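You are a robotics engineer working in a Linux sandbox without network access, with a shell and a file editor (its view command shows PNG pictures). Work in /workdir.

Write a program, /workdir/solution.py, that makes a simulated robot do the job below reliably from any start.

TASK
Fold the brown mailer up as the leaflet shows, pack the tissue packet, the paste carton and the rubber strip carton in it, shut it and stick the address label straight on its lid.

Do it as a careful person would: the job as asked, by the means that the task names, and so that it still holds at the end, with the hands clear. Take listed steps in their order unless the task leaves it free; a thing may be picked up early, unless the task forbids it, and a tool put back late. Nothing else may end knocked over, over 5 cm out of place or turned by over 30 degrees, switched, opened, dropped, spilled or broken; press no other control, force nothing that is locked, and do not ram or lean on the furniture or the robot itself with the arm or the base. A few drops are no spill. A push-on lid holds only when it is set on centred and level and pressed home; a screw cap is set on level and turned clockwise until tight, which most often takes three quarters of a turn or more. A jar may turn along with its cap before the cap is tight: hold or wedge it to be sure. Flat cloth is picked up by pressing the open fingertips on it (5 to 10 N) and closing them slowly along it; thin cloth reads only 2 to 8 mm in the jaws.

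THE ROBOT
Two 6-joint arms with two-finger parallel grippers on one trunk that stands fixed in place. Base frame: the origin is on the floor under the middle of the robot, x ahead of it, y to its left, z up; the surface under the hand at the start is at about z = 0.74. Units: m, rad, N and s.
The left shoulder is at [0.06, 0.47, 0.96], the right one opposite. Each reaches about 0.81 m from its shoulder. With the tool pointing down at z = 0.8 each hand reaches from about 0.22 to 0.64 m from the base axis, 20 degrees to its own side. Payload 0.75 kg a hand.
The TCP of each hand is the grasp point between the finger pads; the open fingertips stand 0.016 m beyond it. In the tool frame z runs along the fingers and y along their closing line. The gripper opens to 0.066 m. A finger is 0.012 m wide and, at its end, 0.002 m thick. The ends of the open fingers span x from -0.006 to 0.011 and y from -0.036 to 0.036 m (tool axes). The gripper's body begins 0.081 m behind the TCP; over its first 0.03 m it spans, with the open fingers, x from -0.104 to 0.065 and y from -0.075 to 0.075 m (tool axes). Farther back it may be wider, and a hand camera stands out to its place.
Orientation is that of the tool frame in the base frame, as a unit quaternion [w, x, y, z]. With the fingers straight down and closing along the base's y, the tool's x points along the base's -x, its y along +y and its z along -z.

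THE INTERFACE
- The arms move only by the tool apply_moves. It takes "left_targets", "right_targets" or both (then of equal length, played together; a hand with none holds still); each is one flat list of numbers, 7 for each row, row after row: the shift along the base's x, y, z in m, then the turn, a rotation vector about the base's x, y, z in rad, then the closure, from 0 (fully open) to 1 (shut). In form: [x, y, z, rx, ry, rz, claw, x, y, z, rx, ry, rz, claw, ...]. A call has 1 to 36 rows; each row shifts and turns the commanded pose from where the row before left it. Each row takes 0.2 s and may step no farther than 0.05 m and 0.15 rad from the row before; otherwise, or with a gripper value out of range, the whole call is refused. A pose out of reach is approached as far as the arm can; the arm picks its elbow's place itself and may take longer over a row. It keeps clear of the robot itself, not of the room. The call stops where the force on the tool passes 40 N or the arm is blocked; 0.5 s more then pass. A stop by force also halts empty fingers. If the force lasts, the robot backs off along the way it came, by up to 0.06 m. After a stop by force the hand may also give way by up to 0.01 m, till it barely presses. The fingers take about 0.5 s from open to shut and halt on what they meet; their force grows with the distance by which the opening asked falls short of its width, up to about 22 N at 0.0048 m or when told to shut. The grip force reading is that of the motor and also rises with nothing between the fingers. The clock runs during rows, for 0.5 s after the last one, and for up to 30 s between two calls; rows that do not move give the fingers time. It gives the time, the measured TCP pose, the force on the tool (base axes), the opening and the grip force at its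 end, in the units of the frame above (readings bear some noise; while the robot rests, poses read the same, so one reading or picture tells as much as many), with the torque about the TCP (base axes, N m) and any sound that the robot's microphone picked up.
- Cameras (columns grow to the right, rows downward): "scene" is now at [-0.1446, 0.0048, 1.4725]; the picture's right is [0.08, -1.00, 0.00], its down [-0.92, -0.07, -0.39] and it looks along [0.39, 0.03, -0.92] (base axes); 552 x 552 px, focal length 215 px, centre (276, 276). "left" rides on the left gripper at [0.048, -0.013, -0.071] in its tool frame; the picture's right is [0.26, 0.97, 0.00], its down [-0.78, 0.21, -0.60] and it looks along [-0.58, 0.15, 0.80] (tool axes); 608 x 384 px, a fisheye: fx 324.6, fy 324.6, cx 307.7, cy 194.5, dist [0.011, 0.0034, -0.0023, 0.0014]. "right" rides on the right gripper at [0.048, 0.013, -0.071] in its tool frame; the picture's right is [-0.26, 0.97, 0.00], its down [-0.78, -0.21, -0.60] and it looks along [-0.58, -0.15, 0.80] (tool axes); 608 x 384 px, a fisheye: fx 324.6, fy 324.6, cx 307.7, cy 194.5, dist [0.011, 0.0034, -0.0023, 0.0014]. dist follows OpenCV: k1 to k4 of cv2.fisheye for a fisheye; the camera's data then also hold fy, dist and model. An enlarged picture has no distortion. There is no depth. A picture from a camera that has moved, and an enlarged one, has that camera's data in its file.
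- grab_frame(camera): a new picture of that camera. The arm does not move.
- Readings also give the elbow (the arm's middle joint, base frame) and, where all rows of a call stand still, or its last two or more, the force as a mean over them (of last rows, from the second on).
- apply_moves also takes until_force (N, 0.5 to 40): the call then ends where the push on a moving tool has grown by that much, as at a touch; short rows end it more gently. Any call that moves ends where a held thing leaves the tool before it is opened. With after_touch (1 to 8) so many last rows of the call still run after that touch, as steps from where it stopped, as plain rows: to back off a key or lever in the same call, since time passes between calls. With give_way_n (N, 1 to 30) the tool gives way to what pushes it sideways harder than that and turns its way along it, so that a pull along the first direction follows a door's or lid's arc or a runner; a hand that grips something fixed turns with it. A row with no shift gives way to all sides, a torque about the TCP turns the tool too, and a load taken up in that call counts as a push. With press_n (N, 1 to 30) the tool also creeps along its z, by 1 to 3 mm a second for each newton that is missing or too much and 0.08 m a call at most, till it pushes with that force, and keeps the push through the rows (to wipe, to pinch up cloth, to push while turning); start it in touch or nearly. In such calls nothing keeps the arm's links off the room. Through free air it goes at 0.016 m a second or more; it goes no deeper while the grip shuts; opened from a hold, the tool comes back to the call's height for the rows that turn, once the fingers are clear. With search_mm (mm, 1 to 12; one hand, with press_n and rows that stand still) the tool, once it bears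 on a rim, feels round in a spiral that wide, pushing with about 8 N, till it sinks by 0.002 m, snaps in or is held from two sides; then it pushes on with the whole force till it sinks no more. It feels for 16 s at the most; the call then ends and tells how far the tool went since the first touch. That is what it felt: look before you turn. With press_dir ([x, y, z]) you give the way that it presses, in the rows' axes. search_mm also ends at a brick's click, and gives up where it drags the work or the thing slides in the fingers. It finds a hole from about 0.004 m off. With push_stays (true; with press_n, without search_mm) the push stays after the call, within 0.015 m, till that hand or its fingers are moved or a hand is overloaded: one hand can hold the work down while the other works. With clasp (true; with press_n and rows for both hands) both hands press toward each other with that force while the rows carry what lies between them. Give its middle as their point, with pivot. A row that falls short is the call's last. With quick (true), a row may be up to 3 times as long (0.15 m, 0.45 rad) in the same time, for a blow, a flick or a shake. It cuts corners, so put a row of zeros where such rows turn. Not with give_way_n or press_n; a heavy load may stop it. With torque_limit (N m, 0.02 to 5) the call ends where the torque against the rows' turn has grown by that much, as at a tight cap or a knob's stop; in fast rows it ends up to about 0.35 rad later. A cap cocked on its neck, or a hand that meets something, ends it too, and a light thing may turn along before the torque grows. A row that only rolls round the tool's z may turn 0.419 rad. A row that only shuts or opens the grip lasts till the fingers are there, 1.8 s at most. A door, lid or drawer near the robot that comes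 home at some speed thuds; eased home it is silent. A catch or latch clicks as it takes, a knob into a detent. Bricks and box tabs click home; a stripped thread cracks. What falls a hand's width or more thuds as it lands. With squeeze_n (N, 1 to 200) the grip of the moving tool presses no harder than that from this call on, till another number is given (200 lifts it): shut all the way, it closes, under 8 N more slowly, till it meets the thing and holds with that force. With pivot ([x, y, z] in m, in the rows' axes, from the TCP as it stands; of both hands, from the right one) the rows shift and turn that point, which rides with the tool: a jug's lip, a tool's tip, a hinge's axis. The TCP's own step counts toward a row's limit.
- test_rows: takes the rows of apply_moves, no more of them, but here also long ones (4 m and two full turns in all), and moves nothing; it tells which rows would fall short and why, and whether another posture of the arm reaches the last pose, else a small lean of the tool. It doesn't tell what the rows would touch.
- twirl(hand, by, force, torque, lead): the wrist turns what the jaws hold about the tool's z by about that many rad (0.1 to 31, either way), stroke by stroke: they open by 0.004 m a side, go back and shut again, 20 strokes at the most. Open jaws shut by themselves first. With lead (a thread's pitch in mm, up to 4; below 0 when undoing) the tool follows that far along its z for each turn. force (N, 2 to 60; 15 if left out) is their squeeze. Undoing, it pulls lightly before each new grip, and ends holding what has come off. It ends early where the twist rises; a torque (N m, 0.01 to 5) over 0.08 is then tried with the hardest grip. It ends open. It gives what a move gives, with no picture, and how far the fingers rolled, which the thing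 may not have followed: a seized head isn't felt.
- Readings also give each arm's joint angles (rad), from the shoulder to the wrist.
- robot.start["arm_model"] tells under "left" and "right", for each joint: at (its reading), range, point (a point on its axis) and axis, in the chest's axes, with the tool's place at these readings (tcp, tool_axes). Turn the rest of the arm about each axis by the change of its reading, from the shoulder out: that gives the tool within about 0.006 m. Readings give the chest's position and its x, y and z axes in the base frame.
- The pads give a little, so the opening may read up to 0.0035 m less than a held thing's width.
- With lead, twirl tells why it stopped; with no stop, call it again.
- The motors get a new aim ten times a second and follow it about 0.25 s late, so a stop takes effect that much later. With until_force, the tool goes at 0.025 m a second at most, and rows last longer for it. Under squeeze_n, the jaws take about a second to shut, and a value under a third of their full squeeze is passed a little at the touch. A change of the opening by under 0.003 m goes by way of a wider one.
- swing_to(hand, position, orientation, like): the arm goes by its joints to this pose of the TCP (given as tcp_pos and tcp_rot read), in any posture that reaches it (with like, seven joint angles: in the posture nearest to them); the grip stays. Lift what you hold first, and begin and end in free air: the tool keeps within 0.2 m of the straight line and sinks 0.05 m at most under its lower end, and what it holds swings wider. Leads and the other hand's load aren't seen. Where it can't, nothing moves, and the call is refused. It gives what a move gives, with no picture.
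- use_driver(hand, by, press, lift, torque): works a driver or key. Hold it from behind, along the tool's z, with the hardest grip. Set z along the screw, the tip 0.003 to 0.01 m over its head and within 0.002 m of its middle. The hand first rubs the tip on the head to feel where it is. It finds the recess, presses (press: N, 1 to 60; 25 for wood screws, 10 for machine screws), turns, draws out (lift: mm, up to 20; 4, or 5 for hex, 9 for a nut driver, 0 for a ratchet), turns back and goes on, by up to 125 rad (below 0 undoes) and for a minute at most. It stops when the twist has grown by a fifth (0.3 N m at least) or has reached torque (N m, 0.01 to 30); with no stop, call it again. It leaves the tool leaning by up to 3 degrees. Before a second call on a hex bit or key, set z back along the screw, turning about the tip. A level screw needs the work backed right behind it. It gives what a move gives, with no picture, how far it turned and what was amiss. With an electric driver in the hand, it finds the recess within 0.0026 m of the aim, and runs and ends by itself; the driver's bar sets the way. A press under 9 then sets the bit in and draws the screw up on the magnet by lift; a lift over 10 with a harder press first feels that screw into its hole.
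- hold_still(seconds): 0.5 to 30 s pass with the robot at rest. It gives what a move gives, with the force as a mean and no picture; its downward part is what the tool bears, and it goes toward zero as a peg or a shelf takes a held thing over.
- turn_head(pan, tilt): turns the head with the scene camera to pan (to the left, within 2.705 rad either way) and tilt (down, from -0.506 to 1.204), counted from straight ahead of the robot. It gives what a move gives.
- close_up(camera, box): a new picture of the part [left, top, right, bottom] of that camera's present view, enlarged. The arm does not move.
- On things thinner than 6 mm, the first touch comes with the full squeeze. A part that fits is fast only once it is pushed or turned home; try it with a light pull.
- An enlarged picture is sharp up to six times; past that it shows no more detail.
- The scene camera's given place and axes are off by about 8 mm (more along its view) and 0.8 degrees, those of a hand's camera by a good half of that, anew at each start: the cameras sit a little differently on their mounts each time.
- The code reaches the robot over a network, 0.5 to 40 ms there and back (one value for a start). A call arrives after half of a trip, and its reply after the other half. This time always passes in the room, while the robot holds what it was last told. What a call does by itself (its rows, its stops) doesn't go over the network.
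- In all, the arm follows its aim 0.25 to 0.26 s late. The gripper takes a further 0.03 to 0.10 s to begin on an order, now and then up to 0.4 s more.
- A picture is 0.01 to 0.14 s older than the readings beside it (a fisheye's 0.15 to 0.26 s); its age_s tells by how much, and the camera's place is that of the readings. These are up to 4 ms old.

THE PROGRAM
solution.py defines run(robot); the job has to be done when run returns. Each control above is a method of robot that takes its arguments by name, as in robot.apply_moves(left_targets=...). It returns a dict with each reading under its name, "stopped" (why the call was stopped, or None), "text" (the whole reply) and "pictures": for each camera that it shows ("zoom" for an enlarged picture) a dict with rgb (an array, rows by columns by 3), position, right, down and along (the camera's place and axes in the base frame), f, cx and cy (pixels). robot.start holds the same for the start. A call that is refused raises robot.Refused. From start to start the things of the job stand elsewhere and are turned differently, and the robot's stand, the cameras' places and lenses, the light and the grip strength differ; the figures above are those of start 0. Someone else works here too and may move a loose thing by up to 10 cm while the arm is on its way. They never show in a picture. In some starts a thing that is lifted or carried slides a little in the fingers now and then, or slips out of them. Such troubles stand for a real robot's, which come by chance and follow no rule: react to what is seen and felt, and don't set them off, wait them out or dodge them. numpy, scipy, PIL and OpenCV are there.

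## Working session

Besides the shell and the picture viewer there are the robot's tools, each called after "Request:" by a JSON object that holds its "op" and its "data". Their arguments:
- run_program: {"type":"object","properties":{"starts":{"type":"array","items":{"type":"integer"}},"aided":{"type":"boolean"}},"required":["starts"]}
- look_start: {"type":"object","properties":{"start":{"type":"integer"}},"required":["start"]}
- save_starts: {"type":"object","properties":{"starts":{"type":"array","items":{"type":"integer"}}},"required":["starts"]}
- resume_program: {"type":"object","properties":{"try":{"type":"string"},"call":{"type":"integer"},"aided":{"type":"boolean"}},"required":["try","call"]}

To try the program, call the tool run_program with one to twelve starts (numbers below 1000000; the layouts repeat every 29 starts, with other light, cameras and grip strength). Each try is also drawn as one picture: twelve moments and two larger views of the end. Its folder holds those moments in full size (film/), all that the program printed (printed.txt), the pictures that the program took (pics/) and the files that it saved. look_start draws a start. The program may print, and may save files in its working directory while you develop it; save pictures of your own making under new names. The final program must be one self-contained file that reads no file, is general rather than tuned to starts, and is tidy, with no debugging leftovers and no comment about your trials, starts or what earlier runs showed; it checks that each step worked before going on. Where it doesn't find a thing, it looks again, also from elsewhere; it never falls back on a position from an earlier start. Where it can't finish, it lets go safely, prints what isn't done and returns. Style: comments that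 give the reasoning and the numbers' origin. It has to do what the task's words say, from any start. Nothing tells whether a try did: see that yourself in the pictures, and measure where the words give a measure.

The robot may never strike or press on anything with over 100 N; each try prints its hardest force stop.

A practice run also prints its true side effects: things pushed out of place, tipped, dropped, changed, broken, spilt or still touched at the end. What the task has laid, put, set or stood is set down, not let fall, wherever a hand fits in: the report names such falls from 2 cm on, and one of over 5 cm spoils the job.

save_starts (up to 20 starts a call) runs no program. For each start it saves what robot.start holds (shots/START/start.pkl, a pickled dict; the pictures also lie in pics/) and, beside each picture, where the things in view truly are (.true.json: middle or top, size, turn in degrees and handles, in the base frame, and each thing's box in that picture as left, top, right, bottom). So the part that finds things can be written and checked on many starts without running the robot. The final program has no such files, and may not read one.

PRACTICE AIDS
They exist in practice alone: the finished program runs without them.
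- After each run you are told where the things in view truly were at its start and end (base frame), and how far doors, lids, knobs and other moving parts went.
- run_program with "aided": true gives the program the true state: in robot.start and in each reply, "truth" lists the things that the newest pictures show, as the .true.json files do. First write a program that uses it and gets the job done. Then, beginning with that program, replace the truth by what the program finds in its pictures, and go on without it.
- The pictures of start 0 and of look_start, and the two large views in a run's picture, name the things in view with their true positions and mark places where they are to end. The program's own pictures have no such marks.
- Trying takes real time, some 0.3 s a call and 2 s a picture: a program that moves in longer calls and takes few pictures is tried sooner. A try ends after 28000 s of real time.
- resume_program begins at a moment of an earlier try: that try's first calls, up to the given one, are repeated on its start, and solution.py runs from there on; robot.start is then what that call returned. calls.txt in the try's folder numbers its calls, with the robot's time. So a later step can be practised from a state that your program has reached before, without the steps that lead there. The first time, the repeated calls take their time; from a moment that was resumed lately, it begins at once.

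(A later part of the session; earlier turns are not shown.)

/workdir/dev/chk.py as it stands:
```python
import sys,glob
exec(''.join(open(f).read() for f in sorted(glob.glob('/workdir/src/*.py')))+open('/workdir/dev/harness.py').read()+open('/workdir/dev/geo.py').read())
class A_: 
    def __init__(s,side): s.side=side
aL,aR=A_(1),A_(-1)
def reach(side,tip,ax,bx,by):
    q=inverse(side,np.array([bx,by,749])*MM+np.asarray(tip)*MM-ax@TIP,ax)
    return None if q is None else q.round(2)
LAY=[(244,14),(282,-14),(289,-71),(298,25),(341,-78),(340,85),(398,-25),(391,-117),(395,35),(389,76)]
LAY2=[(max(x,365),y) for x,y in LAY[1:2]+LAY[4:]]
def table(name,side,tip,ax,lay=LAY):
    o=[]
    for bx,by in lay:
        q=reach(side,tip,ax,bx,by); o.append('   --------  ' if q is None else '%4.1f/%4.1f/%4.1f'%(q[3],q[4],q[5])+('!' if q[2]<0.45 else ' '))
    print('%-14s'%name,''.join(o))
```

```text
truly, parts that move: brown mailer left inner wall turns from 90 (shut) to 0 (open) degrees: -0 at the start, -0 to -0 on the way, -0 at the end; brown mailer left wall top turns from 90 (shut) to 0 (open) degrees: -0 at the start, -0 to -0 on the way, -0 at the end; brown mailer left outer wall turns from 90 (shut) to 0 (open) degrees: 0 at the start, 0 to 0 on the way, 0 at the end; brown mailer left front ear turns from 90 (shut) to 0 (open) degrees: -0 at the start, -0 to -0 on the way, -0 at the end; brown mailer front wall turns from 90 (shut) to 0 (open) degrees: 0 at the start, 0 to 0 on the way, 0 at the end; brown mailer left back ear turns from 90 (shut) to 0 (open) degrees: 0 at the start, 0 to 0 on the way, 0 at the end; brown mailer right front ear turns from 90 (shut) to 0 (open) degrees: -0 at the start, -0 to -0 on the way, -0 at the end; brown mailer right outer wall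 turns from 90 (shut) to 0 (open) degrees: 0 at the start, 0 to 0 on the way, 0 at the end
blank [385 -100.9] [8, 8] [80, 80]
 L39  (385 -101 -0)  
moving the goods out of the way: the left hand can't reach [0.6 0.1 0.8]
 L46  (385 -101 -0)  
moving the goods out of the way: the left hand can't reach [0.6 0.1 0.8]
 L53  (385 -101 -0)  
moving the goods out of the way: the left hand can't reach [0.6 0.1 0.8]
 L60  (385 -101 -0)  
moving the goods out of the way: the left hand can't reach [0.6 0.1 0.8]
 L67  (385 -101 -0)  
moving the goods out of the way: the left hand can't reach [0.6 0.1 0.8]
 L74  (385 -101 -0)  
moving the goods out of the way: the left hand can't reach [0.6 0.1 0.8]
 L81  (385 -100 -0)  
moving the goods out of the way: the left hand can't reach [0.6 0.1 0.8]
 L88  (385 -101 -0)  
Gave up: moving the goods out of the way didn't succeed. Not done: moving the goods out of the way; folding the back wall up; folding the front wall up; folding the left ears in; folding the right ears in; folding the first side wall; folding the second side wall; packing the goods; folding the lid's tuck and wings; shutting the lid; sticking the label on

start 20: the program ran to its end; ended at 1401 s after 497 calls; force stops 0; side effects: none; picture: runs/094_start20/film.png
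truly, at the start (base frame, m): brown mailer middle [0.345, 0.038, 0.75], turned -90.0 degrees; tissue packet middle [0.542, 0.287, 0.757], turned 82.0 degrees; brown mailer inside top [0.349, 0.038, 0.752], turned -90.0 degrees; paste carton middle [0.53, 0.405, 0.758], turned -179.0 degrees; rubber strip carton middle [0.308, 0.403, 0.757], turned -24.0 degrees; address label middle [0.417, -0.282, 0.824], turned -90.0 degrees; brown mailer front wall middle [0.269, 0.038, 0.75], turned to 0.0 degrees (shut 90.0, open 0.0); brown mailer left inner wall middle [0.345, 0.224, 0.75], turned to -0.0 degrees (shut 90.0, open 0.0); brown mailer right front ear middle [0.27, -0.072, 0.75], turned to -0.0 degrees (shut 90.0, open 0.0); brown mailer right outer wall middle [0.345, -0.085, 0.75], turned to 0.0 degrees (shut 90.0, open 0.0); brown mailer left wall top middle [0.345, 0.193, 0.75], turned to -0.0 degrees (shut 90.0, open 0.0); brown mailer right wall top middle [0.345, -0.117, 0.75], turned to -0.0 degrees (shut 90.0, open 0.0); brown mailer left back ear middle [0.42, 0.148, 0.75], turned to 0.0 degrees (shut 90.0, open 0.0); brown mailer back wall middle [0.422, 0.038, 0.75], turned to -0.0 degrees (shut 90.0, open 0.0); brown mailer left front ear middle [0.27, 0.148, 0.75], turned to -0.0 degrees (shut 90.0, open 0.0); packing board middle [0.417, 0.038, 0.744], turned -90.0 degrees
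truly, at the end (base frame, m): brown mailer middle [0.365, 0.01, 0.75], turned -92.0 degrees; rubber strip carton middle [0.347, -0.034, 0.76], turned 88.0 degrees; address label middle [0.365, -0.01, 0.808], turned -91.0 degrees; bare wing panel middle [0.39, -0.595, 0.753], turned 90.0 degrees; label feeder middle [0.479, -0.282, 0.786], turned -90.0 degrees; bare tail panel middle [0.39, -0.67, 0.753], turned -90.0 degrees; brown mailer left wall top middle [0.368, 0.1, 0.809], turned to 81.3 degrees (shut 90.0, open 0.0); ring weight middle [0.52, -0.61, 0.75], turned -90.0 degrees; brown mailer left front ear middle [0.338, 0.101, 0.78], turned to 89.4 degrees (shut 90.0, open 0.0); brown mailer left outer wall middle [0.368, 0.103, 0.78], turned to 89.6 degrees (shut 90.0, open 0.0); brown mailer left inner wall middle [0.368, 0.096, 0.781], turned to 97.9 degrees (shut 90.0, open 0.0); bare wing panel middle [0.39, -0.75, 0.753], turned -90.0 degrees; brown mailer right wall top middle [0.362, -0.08, 0.809], turned to 87.1 degrees (shut 90.0, open 0.0); brown mailer right front ear middle [0.332, -0.079, 0.78], turned to 89.3 degrees (shut 90.0, open 0.0); brown mailer right outer wall middle [0.362, -0.084, 0.78], turned to 89.5 degrees (shut 90.0, open 0.0); brown mailer right inner wall middle [0.362, -0.076, 0.781], turned to 92.2 degrees (shut 90.0, open 0.0)
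truly, parts that move: brown mailer front wall turns from 90 (shut) to 0 (open) degrees: 0 at the start, 0 to 148.7 on the way, 83.7 at the end; brown mailer left inner wall turns from 90 (shut) to 0 (open) degrees: -0 at the start, -0 to 108.9 on the way, 97.9 at the end; brown mailer right front ear turns from 90 (shut) to 0 (open) degrees: -0 at the start, -35.9 to 153.9 on the way, 89.3 at the end; brown mailer right outer wall turns from 90 (shut) to 0 (open) degrees: 0 at the start, 0 to 90.5 on the way, 89.5 at the end; brown mailer left wall top turns from 90 (shut) to 0 (open) degrees: -0 at the start, -0 to 81.6 on the way, 81.3 at the end; brown mailer right wall top turns from 90 (shut) to 0 (open) degrees: -0 at the start, -0 to 87.1 on the way, 87.1 at the end; brown mailer left back ear turns from 90 (shut) to 0 (open) degrees: 0 at the start, -22.8 to 154 on the way, 89.4 at the end; brown mailer back wall turns from 90 (shut) to 0 (open) degrees: -0 at the start, -0 to 146.1 on the way, 91.3 at the end
blank [348.3 39.5] [7, 8] [80, 80]
 L39  (348 39 1)  
 L56  (347 39 1)  
<aside 62> L83 lfe=8/-0 (349 39 0)  
 L104 B=47 Tk=-6/0 lw=11/18 (389 39 4)  
 L121 B=86 lfe=7/0 lw=13 (388 40 4)  
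<back 123> L147 F=90 B=74 lfe=-19 rfe=-19 (391 40 4)  
<walls 149> L156 F=94 (389 40 2)  
 L167 lfe=92 (390 43 3)  
 L179 F=89 B=85 lbe=14 (381 44 9)  
 L186 F=94 (388 42 5)  
 L198 F=90 B=68 lbe=90 (390 45 7)  
 L205 lfe=79/91 (394 42 4)  
 L215 lfe=77/91 rfe=91 (396 41 5)  
 L228 lfe=86 rbe=86 (400 42 7)  
<ears 230> L243 rfe=97 ro=47 (397 43 0)  
 L248 B=86 lw=-4 rbe=90 (397 42 0)  
   STOP 253 row 31 (right hand): the held thing lef
     in ['roll_side', 'fold_side'] r[6 -87 24] w11 F[3 11 -2]
 (click 257) L262 lfe=92 ro=89 (397 42 0)  
<left 264> L278 lo=44 (393 40 0)  
   STOP 283 row 31 (left hand): the held thing left
     in ['roll_side', 'fold_side'] l[4 88 20] w16 F[4 -8 -2]
 (click 287) L294 lo=89 (368 17 3)  
<right 296> L315  (369 17 3)  
 L336 F=85 (368 17 3)  
 L357  (368 17 3)  
   t[31.5 -0.8]89/0 p[-1.1 32.7]89/0 r[-16.5 -44.7]89/0
<packed 361> L379 Tk=53 lw=90 (370 14 4)  
 L394 lw=96/99 (370 12 6)  
 L411 lw=96/99 rw=95 (367 14 5)  
<flaps 413> L428 Lid=78 Tk=98 lw=96/114 (367 14 -1)  
 L438 Lid=89 Tk=90 (367 14 -1)  
   F=83 B=91 box[1 -1 -1]
<shut 442>   white z94 [4.1 -14.1] -1.1
 L492  (367 13 -1)  
   white z61 [0.1 -21.3] 0.7
   F=83 box[1 -2 -1]
<label 497>The mailer is folded, packed, shut and labelled.

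start 23: the program ran to its end; ended at 1228 s after 444 calls; force stops 0; side effects: none; picture: runs/094_start23/film.png
truly, at the start (base frame, m): brown mailer middle [0.395, 0.035, 0.75], turned -90.0 degrees; tissue packet middle [0.52, 0.418, 0.757], turned -74.0 degrees; brown mailer inside top [0.399, 0.035, 0.752], turned -90.0 degrees; paste carton middle [0.621, 0.195, 0.758], turned -72.0 degrees; rubber strip carton middle [0.31, 0.295, 0.757], turned -99.0 degrees; address label middle [0.466, -0.285, 0.824], turned -90.0 degrees; brown mailer right front ear middle [0.32, -0.075, 0.75], turned to -0.0 degrees (shut 90.0, open 0.0); brown mailer right outer wall middle [0.394, -0.087, 0.75], turned to 0.0 degrees (shut 90.0, open 0.0); brown mailer right wall top middle [0.394, -0.12, 0.75], turned to -0.0 degrees (shut 90.0, open 0.0); brown mailer right inner wall middle [0.394, -0.151, 0.75], turned to -0.0 degrees (shut 90.0, open 0.0); brown mailer front wall middle [0.319, 0.036, 0.75], turned to 0.0 degrees (shut 90.0, open 0.0); brown mailer right back ear middle [0.47, -0.076, 0.75], turned to 0.0 degrees (shut 90.0, open 0.0); brown mailer left inner wall middle [0.396, 0.221, 0.75], turned to -0.0 degrees (shut 90.0, open 0.0); brown mailer left wall top middle [0.396, 0.19, 0.75], turned to -0.0 degrees (shut 90.0, open 0.0); brown mailer back wall middle [0.472, 0.035, 0.75], turned to -0.0 degrees (shut 90.0, open 0.0); packing board middle [0.467, 0.035, 0.744], turned -90.0 degrees
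truly, at the end (base frame, m): brown mailer middle [0.373, 0.011, 0.75], turned -93.0 degrees; rubber strip carton middle [0.355, -0.033, 0.76], turned -92.0 degrees; address label middle [0.377, -0.011, 0.809], turned -90.0 degrees; bare wing panel middle [0.44, -0.595, 0.753], turned 90.0 degrees; label feeder middle [0.527, -0.286, 0.786], turned -90.0 degrees; bare tail panel middle [0.44, -0.67, 0.753], turned -90.0 degrees; brown mailer left wall top middle [0.378, 0.101, 0.809], turned to 80.2 degrees (shut 90.0, open 0.0); brown mailer left front ear middle [0.349, 0.102, 0.779], turned to 89.4 degrees (shut 90.0, open 0.0); brown mailer left outer wall middle [0.378, 0.104, 0.78], turned to 89.6 degrees (shut 90.0, open 0.0); brown mailer left inner wall middle [0.377, 0.097, 0.781], turned to 98.9 degrees (shut 90.0, open 0.0); brown mailer right wall top middle [0.368, -0.079, 0.809], turned to 87.6 degrees (shut 90.0, open 0.0); brown mailer left lid wing middle [0.379, 0.091, 0.785], turned to 94.9 degrees (shut 90.0, open 0.0); brown mailer right front ear middle [0.34, -0.078, 0.779], turned to 89.5 degrees (shut 90.0, open 0.0); brown mailer right outer wall middle [0.368, -0.083, 0.78], turned to 89.5 degrees (shut 90.0, open 0.0); ring weight middle [0.57, -0.61, 0.75], turned -90.0 degrees; brown mailer right inner wall middle [0.368, -0.075, 0.781], turned to 91.7 degrees (shut 90.0, open 0.0)
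truly, parts that move: brown mailer right front ear turns from 90 (shut) to 0 (open) degrees: -0 at the start, -24.8 to 155.7 on the way, 89.5 at the end; brown mailer right outer wall turns from 90 (shut) to 0 (open) degrees: 0 at the start, 0 to 90.4 on the way, 89.5 at the end; brown mailer right wall top turns from 90 (shut) to 0 (open) degrees: -0 at the start, -0 to 87.6 on the way, 87.6 at the end; brown mailer right inner wall turns from 90 (shut) to 0 (open) degrees: -0 at the start, -0 to 110.7 on the way, 91.7 at the end; brown mailer front wall turns from 90 (shut) to 0 (open) degrees: 0 at the start, 0 to 145.2 on the way, 86.9 at the end; brown mailer right back ear turns from 90 (shut) to 0 (open) degrees: 0 at the start, -6.5 to 147.2 on the way, 89.4 at the end; brown mailer left inner wall turns from 90 (shut) to 0 (open) degrees: -0 at the start, -0 to 112.4 on the way, 98.9 at the end; brown mailer left wall top turns from 90 (shut) to 0 (open) degrees: -0 at the start, -0 to 80.7 on the way, 80.2 at the end
blank [398.1 36.3] [8, 8] [80, 80]
 L39  (398 36 0)  
 L60  (398 36 0)  
 L79  (398 36 0)  
<aside 85> L109 lw=15 (399 36 -0)  
 L131 B=84 (395 36 -0)  
<back 133> L155 F=87 B=74 rfe=-12 (398 35 -0)  
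<walls 157> L161 lfe=-13 (397 34 -0)  
 L171 lfe=93 (397 34 -0)  
 L184 lbe=84 lw=19 (400 32 -2)  
 L189  (398 31 -2)  
 L199 lbe=89 rfe=88 (398 32 -2)  
 L211 lbe=84 lw=14 rbe=86 (401 33 -1)  
<ears 213> L226 ro=47 (395 39 0)  
 L232 B=85 lw=-2 (395 38 0)  
 (click 241) L246 ro=89 (395 38 0)  
<left 248> L261 lo=48 (396 34 0)  
 (click 269) L276 F=91 lo=89 (370 15 0)  
<right 278> L296  (372 15 0)  
 L318  (371 14 -0)  
 L337  (371 14 -0)  
   t[30.4 1.2]88/0 p[0.2 30.1]90/0 r[-14.4 -44]90/0
<packed 341> L358 Tk=52 lw=96 (373 11 1)  
 L372 rw=95 (372 13 -1)  
<flaps 374> L389 F=87 B=91 Lid=89 Tk=89 (376 13 -3)  
   F=87 B=90 lw=95 lp[3 57] box[0 1 0]
<shut 393>   off addres [-3.1 -0.5] -1
   white z94 [-2.9 -17.9] -1.5
 L439  (376 11 -3)  
   white z61 [4.7 -20.7] 2.8
   F=88 lw=95 lp[2 57] box[0 1 0]
<label 444>The mailer is folded, packed, shut and labelled.

start 26: the program ran to its end; ended at 1240 s after 444 calls; force stops 0; side effects: none; picture: runs/094_start26/film.png
truly, at the start (base frame, m): brown mailer middle [0.298, -0.025, 0.75], turned -90.0 degrees; tissue packet middle [0.479, 0.329, 0.757], turned -66.0 degrees; brown mailer inside top [0.302, -0.025, 0.752], turned -90.0 degrees; paste carton middle [0.305, 0.389, 0.758], turned 112.0 degrees; rubber strip carton middle [0.51, 0.178, 0.757], turned -19.0 degrees; address label middle [0.37, -0.345, 0.824], turned -90.0 degrees; brown mailer left inner wall middle [0.298, 0.161, 0.75], turned to -0.0 degrees (shut 90.0, open 0.0); brown mailer left wall top middle [0.298, 0.13, 0.75], turned to -0.0 degrees (shut 90.0, open 0.0); brown mailer left back ear middle [0.373, 0.085, 0.75], turned to 0.0 degrees (shut 90.0, open 0.0); brown mailer left outer wall middle [0.298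, 0.098, 0.75], turned to 0.0 degrees (shut 90.0, open 0.0); brown mailer left lid wing middle [0.449, 0.078, 0.75], turned to 0.0 degrees (shut 90.0, open 0.0); brown mailer right outer wall middle [0.298, -0.148, 0.75], turned to 0.0 degrees (shut 90.0, open 0.0); brown mailer left front ear middle [0.223, 0.085, 0.75], turned to -0.0 degrees (shut 90.0, open 0.0); brown mailer right front ear middle [0.223, -0.135, 0.75], turned to -0.0 degrees (shut 90.0, open 0.0); brown mailer front wall middle [0.222, -0.025, 0.75], turned to 0.0 degrees (shut 90.0, open 0.0); brown mailer right wall top middle [0.298, -0.18, 0.75], turned to -0.0 degrees (shut 90.0, open 0.0)
truly, at the end (base frame, m): brown mailer middle [0.366, 0.02, 0.75], turned -88.0 degrees; rubber strip carton middle [0.351, -0.026, 0.76], turned 92.0 degrees; address label middle [0.368, -0.001, 0.808], turned -86.0 degrees; label feeder middle [0.432, -0.345, 0.786], turned -90.0 degrees; bare wing panel middle [0.339, -0.645, 0.753], turned 90.0 degrees; bare tail panel middle [0.34, -0.72, 0.753], turned -90.0 degrees; brown mailer left wall top middle [0.363, 0.111, 0.809], turned to 88.7 degrees (shut 90.0, open 0.0); brown mailer left front ear middle [0.333, 0.109, 0.78], turned to 89.3 degrees (shut 90.0, open 0.0); brown mailer left outer wall middle [0.363, 0.114, 0.78], turned to 89.5 degrees (shut 90.0, open 0.0); brown mailer left inner wall middle [0.363, 0.107, 0.78], turned to 90.6 degrees (shut 90.0, open 0.0); brown mailer left lid wing middle [0.365, 0.101, 0.785], turned to 93.8 degrees (shut 90.0, open 0.0); brown mailer right wall top middle [0.369, -0.07, 0.809], turned to 87.6 degrees (shut 90.0, open 0.0); brown mailer right front ear middle [0.339, -0.071, 0.78], turned to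 89.7 degrees (shut 90.0, open 0.0); brown mailer right outer wall middle [0.369, -0.073, 0.78], turned to 89.5 degrees (shut 90.0, open 0.0); ring weight middle [0.47, -0.725, 0.75], turned -90.0 degrees; brown mailer right inner wall middle [0.369, -0.066, 0.781], turned to 91.6 degrees (shut 90.0, open 0.0)
truly, parts that move: brown mailer left inner wall turns from 90 (shut) to 0 (open) degrees: -0 at the start, -0 to 107.9 on the way, 90.6 at the end; brown mailer left wall top turns from 90 (shut) to 0 (open) degrees: -0 at the start, -0 to 90.5 on the way, 88.7 at the end; brown mailer left back ear turns from 90 (shut) to 0 (open) degrees: 0 at the start, -8.8 to 146.4 on the way, 89.4 at the end; brown mailer left outer wall turns from 90 (shut) to 0 (open) degrees: 0 at the start, 0 to 90.5 on the way, 89.5 at the end; brown mailer left lid wing turns from 90 (shut) to 0 (open) degrees: 0 at the start, 0 to 160 on the way, 93.8 at the end; brown mailer right outer wall turns from 90 (shut) to 0 (open) degrees: 0 at the start, -1.2 to 90.5 on the way, 89.5 at the end; brown mailer left front ear turns from 90 (shut) to 0 (open) degrees: -0 at the start, -29.2 to 153.7 on the way, 89.3 at the end; brown mailer right front ear turns from 90 (shut) to 0 (open) degrees: -0 at the start, -12.4 to 157.7 on the way, 89.7 at the end
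blank [299.5 -31.6] [8, 7] [80, 80]
 L39 rfe=9/-0 (299 -31 -1)  
 L60 rfe=11/-0 (298 -31 -1)  
<aside 66> L89 rfe=12/0 rw=13 (300 -31 -1)  
 L110 B=46 rw=11/18 (392 -31 -6)  
 L125 B=86 (387 -33 -5)  
<back 127> L150 F=89 B=73 lfe=-15 rfe=-13 (389 -33 -4)  
<walls 152> L158 F=94 (393 -34 -2)  
 L169 lfe=91 (394 -33 -3)  
 L181 F=89 lbe=85 (397 -34 -4)  
 L188 F=95 (390 -33 -3)  
 L198 rfe=93 rw=17 (391 -36 -4)  
 L210 F=89 B=78 rfe=97 rbe=86 rw=22 (394 -35 -3)  
<ears 212> L225 F=93 lfe=87 lo=49 (397 -34 0)  
 L230 B=86 lbe=90 rw=0 (397 -32 0)  
 (click 236) L241 lo=89 (398 -30 -0)  
<left 243> L257 ro=48 (396 17 0)  
 (click 264) L271 ro=89 (366 16 -0)  
<right 273> L293  (367 16 0)  
 L314 F=85 (366 17 -0)  
 L335  (365 17 -0)  
   t[32.2 2.3]91/0 p[-2.9 30.2]91/0 r[-14.7 -45.8]91/0
<packed 339> L357 Tk=50 lw=95 (366 14 1)  q0.66
 L372 rw=94 (368 14 0)  
<flaps 374> L391 B=90 Lid=88 Tk=91 (368 14 -0)  
   F=84 B=90 lw=94 lp[2 57] box[1 0 1]
<shut 395>    END CLEARANCE 408 right -0.004
   white z94 [-1.1 -18.8] -1.0
 L439  (367 13 1)  
   white z61 [0.5 -20.7] 2.1
   F=85 lw=94 lp[2 57] box[0 1 1]
<label 444>The mailer is folded, packed, shut and labelled.
```

```bash
cd /workdir
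cat src/e_watch.py; sed -n 1,134p src/c_shapes.py; ls runs/094_start2 runs/094_start2/pics | tail -30; ls shots | wc -l
```

```text
# ---------------------------------------------------------------- finding things

def whiteness(c):
    """Blue is what tells white from card, wood and mat: they reach 165 in glare, white paper gives 215 and more."""
    return np.minimum(c[..., 0], c[..., 2]) - np.maximum(c[..., 0] - c[..., 2] - 25, 0)


# The colour that only that thing bears, on seven tenths of its length: yellow, white, red.
# In the two ratios card, wood and mat reach 0.35 at most, and the things give 0.5 and more.
KEY_COLOUR = {"tissue packet": lambda c: c[..., 1] - c[..., 2] - 2 * np.maximum(0.85 * c[..., 0] - c[..., 1], 0) > 0.4 * (c[..., 1] + 20),
              "paste carton": lambda c: whiteness(c) > 185,
              "rubber strip carton": lambda c: c[..., 0] - c[..., 1] > 0.42 * (c[..., 0] + 20)}


def patch(mask, points):
    """Area (samples) and frame of a grid's largest patch, of those that end short of its far and left edges."""
    count, labels = cv2.connectedComponents(cv2.morphologyEx(np.uint8(mask), cv2.MORPH_CLOSE, np.ones((3, 3))))
    areas = np.bincount(labels.ravel()) * ~np.isin(np.arange(count), [0, *labels[-1], *labels[:, -1]])
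    return areas.max(), Frame(*points[labels == areas.argmax()].mean(0)[:2])


class Watcher(Cell):

    def view_of(self, frame, half, z=0):
        return self.scene_view(frame([[half, half, z], [half, -half, z], [-half, half, z], [-half, -half, z]]))

    def look(self, *arms):
        """Draw these hands back (both if none is named) and find the mailer's place and folds; farther afield if need be."""
        self.park(*arms)
        box = self.box
        corners = np.concatenate([on_panel(name, self.angles, np.c_[panel[3], np.zeros(len(panel[3]))]) for name, panel in PANELS.items()])
        for reach, swing, head in ((24, 12, True), (125, 35, True), (24, 12, True), (24, 12, False)):
            around = box(np.concatenate([corners + [reach * i, reach * j, 0] for i in (1, -1) for j in (1, -1)]))
            view = self.scene_view(around) if head else self.view_from_above((arms or self.arms)[0], box.origin)
            found, angles, evidence = fit_mailer(Outlines(view, head), box, self.angles, self.seen, reach, swing)
            if reach > 100:
                box = found
            elif evidence > 0.5:
                self.box, self.angles, self.seen = found, angles, dict(angles)
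                return
        raise Failed("the mailer can't be made out")

    def find_leaflet(self):
        """The leaflet's foot is where the table behind the mat first turns white."""
        xs, ys = np.arange(262, 420, 2), np.arange(-200, 201, 20)
        colours, points = self.view_of(Frame(*self.blank(330, 0, 0)[:2]), 240).plan(self.blank, xs, ys, -9)
        white = whiteness(colours)
        white = white > (np.percentile(white, 90) + np.median(white[:3])) / 2
        foot = xs[white.argmax(0)][white.any(0)]
        if len(foot) > 8:
            slope, at = theilslopes(foot, ys[white.any(0)])[:2]
            self.leaflet = Frame(*self.blank(at, 0, 0)[:2], self.blank.yaw - np.arctan(slope))

    def view_from_above(self, arm, at):
        """A picture from a hand high over this point, for what the head can't see."""
        poses = [(at + [-0.05, 0.06 * arm.side, up], leaning(arm.side, 15, toward)) for up in (0.2, 0.14) for toward in (20, 35)]
        self.play(self.travel(arm, *self.pick(arm, poses, lambda pose: [pose]), OPENING), free=True)
        view = self.hand_view(arm)
        self.park(arm)
        return view

    def find_goods(self):
        """Find each of the goods by its colour; measures and gives those that aren't in the mailer."""
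        missing, xs, ys = list(GOODS), np.arange(-160, 291, 2), np.arange(-200, 481, 2)
        for above in (None, self.box.origin, self.blank(70, 300, 0)):
            view = self.scene_view(self.blank([[x, y, 0] for x in xs[[0, -1]] for y in ys[[0, -1]]])) if above is None else self.view_from_above(self.left, above)
            colours, points = view.plan(self.blank, xs, ys, 16)
            for name in list(missing):
                area, near = patch(KEY_COLOUR[name](colours), points)
                if area < 30:
                    continue
                missing.remove(name)
                if self.angles.get("front", 0) > 60 and np.all(abs(self.box.local(near.origin)[:2]) < [47, 85]):
                    self.goods.pop(name, None)
                else:
                    close = Outlines(self.view_of(near, 100) if above is None else view)
                    self.goods[name] = close.locate(block(GOODS[name]), near, GOODS[name][0] * 0.15 + 10, 90)[0]
            if not missing:
                return self.goods
        raise Failed(f"the {missing[0]} is nowhere to be seen")

    def spot(self, name):
        """Measure a thing from the hand that is about to take it, which cancels that arm's errors."""
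        at, evidence = Outlines(self.hand_view(self.left)).locate(block(GOODS[name]), self.goods[name], 14, 9)
        # Bare mat gives less than 0, a green carton at the mat's edge 0.4.
        if evidence < 0.2:
            raise Blocked(f"the {name} isn't where it was")
        self.goods[name] = at

    def find_white(self, around, reach, z, tilt=0, view=None):
        """The label's frame within `reach` mm of this one, as the head sees it at height z; None if it isn't there."""
        view, span = view or self.view_of(around, reach + 30, z), np.arange(-reach, reach, 2)
        colours, points = view.plan(around, span, span, z)
        area, near = patch(whiteness(colours) > 175, points)
        if area < 300:     # of the whole label's 850
            return None
        return Outlines(view).locate(block((*LABEL, 0.2)), Frame(*near.origin[:2], around.yaw), 15, 45, z, tilt)[0]

    def find_label(self):
        """The label on its feeder, which stands to the right of where the blank lay."""
        around = Frame(*self.blank(70, -320, 0)[:2], self.blank.yaw)
        found = (self.find_white(around, 150, LABEL_Z)
                 or self.find_white(around, 150, LABEL_Z, view=self.view_from_above(self.right, around(0, 0, LABEL_Z))))
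        if found is None:
            raise Failed("there is no label on the feeder")
        self.label = found

    def spot_label(self):
        at, evidence = Outlines(self.hand_view(self.right)).locate(block((*LABEL, 0.2)), self.label, 14, 9, LABEL_Z)
        if evidence < 0.4:
            raise Blocked("the label isn't where it was")
        self.label = at


# ---------------------------------------------------------------- fitting shapes to pictures

def half_planes(outline):
    """Rows (a, b, c) such that a x + b y + c is the distance outside each side of a convex outline."""
    a = np.array(outline, float)
    edge = np.roll(a, -1, 0) - a
    normal = edge[:, ::-1] * [1, -1] / np.linalg.norm(edge, axis=1)[:, None]
    normal *= np.sign(np.sum((a - a.mean(0)) * normal, axis=1))[:, None]
    return np.c_[normal, -np.sum(a * normal, axis=1)]


class Shape:
    """Convex slabs (outline, bottom, top; mm) with points along their edges. Poses are axes and origins, one for each slab."""

    def __init__(self, slabs, spacing):
        rows = []
        for k, (outline, *faces) in enumerate(slabs):
            corners = np.array(outline, float)
            for a, b, side in zip(corners, np.roll(corners, -1, 0), half_planes(outline)):
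                n = int(np.linalg.norm(b - a) / spacing) + 1
                rows += [[k, *(a + (b - a) * (j + 0.5) / n), z, *((b - a) / n), 0, *side, up, *corners.mean(0), np.mean(faces)]
                         for j in range(n) for z, up in zip(faces, (-1, 1))]
        slab, self.points, self.steps, self.sides, up, self.middles = np.split(np.array(rows), [1, 4, 7, 10, 11], axis=1)
        self.slab, self.up = slab[:, 0].astype(int), up[:, 0]
        self.bounds = np.array([np.resize(half_planes(s[0]), (8, 3)) for s in slabs])
        self.level = np.array([np.mean(s[1:]) for s in slabs])

    def placed(self, poses, chosen, local):
        axes, origins = poses
        return np.einsum("nij,nj->ni", axes[self.slab[chosen]], local[chosen]) * MM + origins[self.slab[chosen]]

    def seen(self, poses, eye):
        """The points on the slabs' outlines as seen from `eye` that no other slab hides."""
        axes, origins = poses
        eyes = np.einsum("kji,kj->ki", axes, eye - origins) / MM
        own = eyes[self.slab]
        chosen = np.flatnonzero((np.sum(own[:, :2] * self.sides[:, :2], axis=1) + self.sides[:, 2] > 0)
                                != ((own[:, 2] - self.points[:, 2]) * self.up > 0))
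        local = (self.placed(poses, chosen, self.points) - origins[:, None]) @ axes / MM
        ray = eyes[:, None] - local
        part = (self.level[:, None] - local[..., 2]) / ray[..., 2]
        slab, point = np.nonzero((part > 0.002) & (part < 1) & (np.arange(len(axes))[:, None] != self.slab[chosen]))
        crossing = local[slab, point, :2] + ray[slab, point, :2] * part[slab, point, None]
        within = (np.einsum("nij,nj->ni", self.bounds[slab, :, :2], crossing) + self.bounds[slab, :, 2]).max(1) < 0
        return np.delete(chosen, point[within])


class Outlines:
    """A picture's evidence, as rough log-odds, for a thing's outline at each pixel and in each of 16 directions."""

    def __init__(self, view, head=False):
        self.view, kind = view, cardness(view.smooth)
        gx, gy = (cv2.Sobel(np.log(view.smooth + 15), -1, *d) / 8 for d in ((1, 0), (0, 1)))
        xx, xy, yy = (cv2.GaussianBlur(p.mean(-1), (0, 0), 0.6) for p in (gx * gx, gx * gy, gy * gy))
        mat = cv2.GaussianBlur(np.float32(kind < 0), (0, 0), 0.7)
        # The head can't see under a hand, a broad dark patch that is neither card nor mat, nor past the robot's platform.
        hidden = cv2.morphologyEx(np.uint8((kind == 0) & (view.smooth.max(-1) < 95)), cv2.MORPH_OPEN, np.ones((5, 5)))
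        cv2.fillConvexPoly(hidden, np.int32(view.project(np.array([[x, y, 0.89] for x, y in ((0.155, 1), (0.155, -1), (-0.1, -1), (-0.1, 1))]))), 1)
        known = np.pad(1 - head * cv2.dilate(hidden, np.ones((9, 9)))[1:-1, 1:-1], 1)
        self.known = np.broadcast_to(known, (16, *known.shape))
        fine = []
        for a in np.arange(16) * np.pi / 8:
            c, s = np.cos(a), np.sin(a)
            across, along = (np.sqrt(abs(xx * u * u + 2 * xy * u * v + yy * v * v)) for u, v in ((c, s), (-s, c)))
            outside, inside = (cv2.warpAffine(mat, np.array([[1, 0, -d * c], [0, 1, -d * s]]), mat.shape[::-1]) for d in (1.5, -1.5))
            contrast = np.maximum(across - 0.7 * along, 0)
            fine.append((contrast / (contrast + 0.04) * 1.5 - 0.45 + outside - 1.5 * inside) * known)
        self.fine = np.float32(fine)
        self.coarse = np.array([cv2.dilate(f, np.ones((5, 5))) - 0.2 * known for f in self.fine]) * 0.7 + self.fine * 0.3

    def marks(self, shape, poses, chosen):
        """Pixels of the chosen points, their outward normals, the number of that direction, and their lengths."""
        at, ahead, middle = (self.view.project(shape.placed(poses, chosen, p)) for p in (shape.points, shape.points + shape.steps, shape.middles))
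        length = np.linalg.norm(ahead - at, axis=1)
        normal = (ahead - at)[:, ::-1] * [1, -1] / np.maximum(length, 1e-9)[:, None]
        normal *= np.where(np.sum((at - middle) * normal, axis=1) < 0, -1, 1)[:, None]
        return at, normal, np.round(np.arctan2(normal[:, 1], normal[:, 0]) * 8 / np.pi).astype(int) % 16, length

    def lookup(self, table, way, at):
        x, y = np.moveaxis(np.clip(at + 0.5, 0, self.view.size - 1).astype(int), -1, 0)
        return table[way, y, x]

    def rate(self, shape, poses, weights=None, table=None):
        """Summed evidence along the outline that these poses would show, and the length of it that can be seen (pixels)."""
        chosen = shape.seen(poses, self.view.place)
        at, _, way, length = self.marks(shape, poses, chosen)
        length = length if weights is None else length * weights[chosen]
        return self.lookup(self.coarse if table is None else table, way, at) @ length, max(self.lookup(self.known, way, at) @ length, 1)

    def slide(self, shape, poses_at, frame, reach, swing, weights=None):
        """The frame within `reach` mm and `swing` degrees of the given one where the shape fits best."""
        step = 3.3 * np.linalg.norm(frame.origin - self.view.place) / self.view.f[0] / MM
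        steps = lambda most, step: np.arange(-(most // step), most // step + 1) * step
        shifts = np.stack(np.meshgrid(steps(reach, step), steps(reach, step), [0]), -1).reshape(-1, 3) * MM
        best = -np.inf, frame
        for yaw in frame.yaw + steps(rad(swing), 1.5 * step / np.linalg.norm(shape.points, axis=1).max()):
            poses = poses_at(Frame(*frame.origin[:2], yaw))
            chosen = shape.seen(poses, self.view.place)[::2]
            _, _, way, length = self.marks(shape, poses, chosen)
            at = self.view.project(shape.placed(poses, chosen, shape.points) + shifts[:, None])
            scores = self.lookup(self.coarse, way, at) @ (length if weights is None else length * weights[chosen])
            if scores.max() > best[0]:
                best = scores.max(), Frame(*(frame.origin + shifts[scores.argmax()])[:2], yaw)
        return best[1]

    def refine(self, shape, poses_of, x, spread, weights=None, reaches=(4, 2.5, 1.5)):
        """Least squares on the unknowns x, against the best evidence within `reaches` pixels across each edge."""
        start = np.array(x, float)
        for reach in reaches:
            chosen = shape.seen(poses_of(x), self.view.place)
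            at, normal, way, length = self.marks(shape, poses_of(x), chosen)
            s = np.arange(-reach, reach + 0.1, 0.25)
            line = at[:, None] + normal[:, None] * s[:, None]
            found = map_coordinates(self.fine, [way[:, None] + 0 * s, line[..., 1], line[..., 0]], order=1) - 0.2 * (s / reach) ** 2
            at = line[np.arange(len(at)), found.argmax(1)]
            trust = np.sqrt(np.clip(found.max(1), 0, 1) * length / 8 * (1 if weights is None else weights[chosen]))
            across = lambda x: np.sum((self.view.project(shape.placed(poses_of(x), chosen, shape.points)) - at) * normal, axis=1) * trust
            x = robust_fit(across, spread, max(0.7, reach / 3), x, start)[0]
        return x

    def locate(self, shape, frame, reach, swing, z=0, tilt=0):
        """A single slab's frame near the given one, and the mean evidence along its outline. A tilt (rad) is fitted too."""
        poses = lambda at, tilt=tilt: ((at.axes @ Rx(tilt))[None], at(0, 0, z)[None])
        frame = self.slide(shape, poses, frame, reach, swing)
        x = self.refine(shape, lambda x: poses(Frame(*x[:3]), x[3]), [*frame.origin[:2], frame.yaw, tilt], [0.01, 0.01, 0.2, 0.2 if tilt else 1e-4])
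        evidence, length = self.rate(shape, poses(Frame(*x[:3]), x[3]), table=self.fine)
        return Frame(*x[:3]), evidence / length


def block(size, spacing=3):
    x, y, height = size
    return Shape([(np.array([(-x, -y), (x, -y), (x, y), (-x, y)]) / 2, 0, height)], spacing)
033_left.json
033_left.png
034_right.json
034_right.png
039_scene.json
039_scene.png
040_zoom.json
040_zoom.png
041_zoom.json
041_zoom.png
042_zoom.json
042_zoom.png
043_zoom.json
043_zoom.png
044_zoom.json
044_zoom.png
045_zoom.json
045_zoom.png
046_scene.json
046_scene.png
047_zoom.json
047_zoom.png
048_zoom.json
048_zoom.png
049_zoom.json
049_zoom.png
051_left.json
051_left.png
055_left.json
055_left.png
29
```

```bash
cd /workdir; python - <<'E'
from PIL import Image
fs=['runs/094_start2/pics/%s.png'%k for k in('048_zoom','049_zoom','051_left','055_left')]
W=Image.new('RGB',(1160,920))
for i,f in enumerate(fs):
    m=Image.open(f); W.paste(m,((i%2)*560,(i//2)*552))
W.save('my/a.png')
E
cat dev/vtest.py | head -40; cat dev/dry.py | head -60; ls shots/2
```

```text
exec(open('/workdir/solution.py').read())
import sys
def vload(f):
    d=pickle.load(open(f,'rb')); v=dict(d['view']); v['rgb']=cv2.imdecode(v['png'],1); return d,View(v)
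def true_of(d):
    T=d['truth']; n0=d.get('n0',d['n']-1); A={}; m=T['brown mailer']; F=Frame(*m['centre'][:2],rad(m['yaw']+90))
    for k,s in LONG.items():
        t=T.get('brown mailer '+{v:n for n,v in SHORT.items()}[s])
        if t and t['n']>=n0: A[k]=t['now']
    for w,sg in(('front',-1),('back',1)):
        for side in('left','right'):
            t=T.get(f'brown mailer {side} {w} ear')
            if w not in A and t and t['n']>=n0:
                p=F.local(np.array(t['pivot'])); A[w]=np.degrees(np.arctan2(p[2]-1.3,sg*p[0]-47.5)) ; A['~'+w]=1
    return Frame(*(F.origin[:2]+d['off']),F.yaw),A
def draw(v,shape,poses,k=2,col=(255,0,255)):
    im=cv2.resize(v.rgb,None,fx=k,fy=k,interpolation=cv2.INTER_CUBIC); ch=shape.seen(poses,v.place)
    for p in v.project(shape.placed(poses,ch,shape.points)): cv2.circle(im,tuple(int(round(((u+.5)*k-.5)*8)) for u in p),8,col,-1,cv2.LINE_AA,3)
    return im
def one(f,pic=False):
    d,v=vload(f); t0=time.process_time(); o=Outlines(v,True); d.update(d.get('was',{})); box,A,q=fit_mailer(o,Frame(*d['box']),d['angles'],d.get('seen',d['angles']),24,12); F,T=true_of(d)
    print(f.split('runs/')[1][:-9],'q%.2f'%q,'d',F.local(box.origin)[:2],'%.1f'%np.degrees(box.yaw-F.yaw),' '.join('%s=%.0f/%s'%(LONG[k],a,('%.0f'%T[k]+'~'*('~'+k in T)) if k in T else 'e%.0f'%d['angles'].get(k,0)) for k,a in A.items() if abs(a-T.get(k,d['angles'].get(k,0)))>3),'%.0fs'%(time.process_time()-t0),flush=True)
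    return draw(v,MAILER,mailer_poses(box,A)) if pic else None
if __name__=='__main__' and len(sys.argv)>1:
    fs=sorted(f for a in sys.argv[2:] for f in glob.glob(f'/workdir/runs/{a}_look.pkl')); ims=[one(f,sys.argv[1]=='p') for f in fs]
    if sys.argv[1]=='p': cv2.imwrite('/workdir/my/a.png',np.hstack([i[150:1000] for i in ims])[...,::-1])
"""Dev only: kinematic dry run of the steps over layouts; reports reach, keep-out and clearance of fixed things / other hand."""
exec(open('/workdir/dev/chk.py').read())
import inspect, collections
LAYS={0:(244,14),7:(282,-14),17:(289,-71),18:(298,25),1:(341,-78),10:(340,85),13:(341,-26),2:(398,-25),14:(391,-117),23:(395,35),27:(389,76)}
class NoRobot:
    def __getattr__(s,k): return lambda **kw:None
def fake_arm(name):
    a=Arm.__new__(Arm); a.name=name; a.side=1 if name=='left' else -1; a.offset=np.zeros(6); a.gap=a.width=0.066
    a.q=inverse(a.side,np.array([0.27,0.43*a.side,0.97])-(Rx(rad(-15*a.side))@DOWN)@TIP,Rx(rad(-15*a.side))@DOWN); a.let_be(); a.mount=nominal_mount(a.side); return a
class Dry(TOP):
    def __init__(c,lay,x=None,yaw=0):
        c.robot=NoRobot(); c.left,c.right=c.arms=fake_arm('left'),fake_arm('right'); c.angles={}; c.lay=lay; c.stopped=None
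        X,Y=LAYS[lay]; c.blank=Frame(X*MM,Y*MM); c.box=Frame(max(X,x or 0)*MM,Y*MM,rad(yaw)); c.bad={}; c.rows=0
        c.fixed={k:v for k,v in room(X).items() if k!='mat'}
        c.foot={0:360,7:295,17:300}.get(lay,275); c.leaflet=Frame((X+c.foot)*MM,Y*MM)
        c.fixed['leaf']=_pts(np.array([[x+0.25*z,y,z] for x in(c.foot,c.foot+60) for y in(-330,330) for z in(-9,300)],float),999)
    def take(c,r): pass
    def settle(c,*a,**k): return True
    def look(c,*arms,**k): c.park(*arms)
    def note(c,key,val,txt=''):
        f=[x for x in inspect.stack(0) if x.function not in('note','play','go','arc','sweep','hold','let_go','<module>','park','dry','<lambda>','look')]
        key=(f[0].function+':%d'%f[0].lineno if f else '?',key)
        if key not in c.bad or val<c.bad[key][0]: c.bad[key]=(val,txt)
    def play(c,*paths,free=False,**o):
        n=max(len(p) for p in paths); c.rows+=n+5.5*(1+n//34)
        for p in paths: p.wait(n-len(p))
        for k in range(n):
            for p in paths:
                a=p.arm; tip,ax,gap,push=p[k]; q=a.joints(tip,ax,a.q)
                if q is None: c.note(a.name[0]+' REACH',-1,str(c.box.local(tip))); continue
                a.q=q; a.gap=a.width=gap; a.let_be(); a.push=push
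                e=a.ease(tip,ax)
                if e<0.33: c.note(a.name[0]+' ease',round(e,2),'q'+str(q)+' x%.0f'%(min([1]+[b[0] for b in tip+(BULK-TIP)@ax.T if b[2]<0.9])/MM))
            if k%3==0 or k==n-1:
                H=[hand_at(a.side,c.blank.local(a.goal),a.goal_axes,round(a.gap/MM/6)*6) for a in c.arms]
                for p in paths:
                    h=H[p.arm is c.right]
                    bx=box_at({LONG[m]:v for m,v in c.angles.items()}); hb=hand_at(p.arm.side,c.box.local(p.arm.goal),c.box.axes.T@p.arm.goal_axes,round(p.arm.gap/MM/6)*6)
                    for s in (near({m:v for m,v in hb.items() if m[0]!='f'},bx,4),near(h,c.fixed,6),near(h,H[p.arm is c.left],8),near({m:v for m,v in h.items() if m[0]!='f'},{'mat':MATB},6)):
                        if s: w=s.split()[0]; c.note(p.arm.name[0]+' '+w.split(':')[0],int(w.split(':')[1]))
        return True
MATB=_pts(_box((-400,400),(-600,600),(-50,0)),999)
def dry(steps,lays=LAYS,**kw):
    for lay in lays:
        c=Dry(lay,**kw)
        try: steps(c)
        except Failed as e:
            import traceback; print(lay,'FAILED',e,[f.name for f in traceback.extract_tb(e.__traceback__)][2:])
        print(lay,'%.0fs'%(c.rows*0.2),'; '.join('%s %s=%s %s'%(*k,*v) for k,v in c.bad.items()))

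def lay_goods(c,lay):
    import json
    T={}
    for f in glob.glob(f'/workdir/shots/{lay}/pics/*.true.json'):
        d=json.load(open(f))
        for t in (d if isinstance(d,list) else d['things']): T[t['name']]=t
    c.goods={k:Frame(*T[k]['centre'][:2],rad(T[k]['yaw'])) for k in GOODS}
def built(c):
    c.angles.update({'front':89,'back':84,**{f'{a} {b}':90 for a in('left','right') for b in('front ear','back ear','outer','top','inner')}})
    c.box=Frame(0.395,c.blank.origin[1]+np.clip(0.06-c.blank.origin[1],0,0.045))
pics
start.pkl
```

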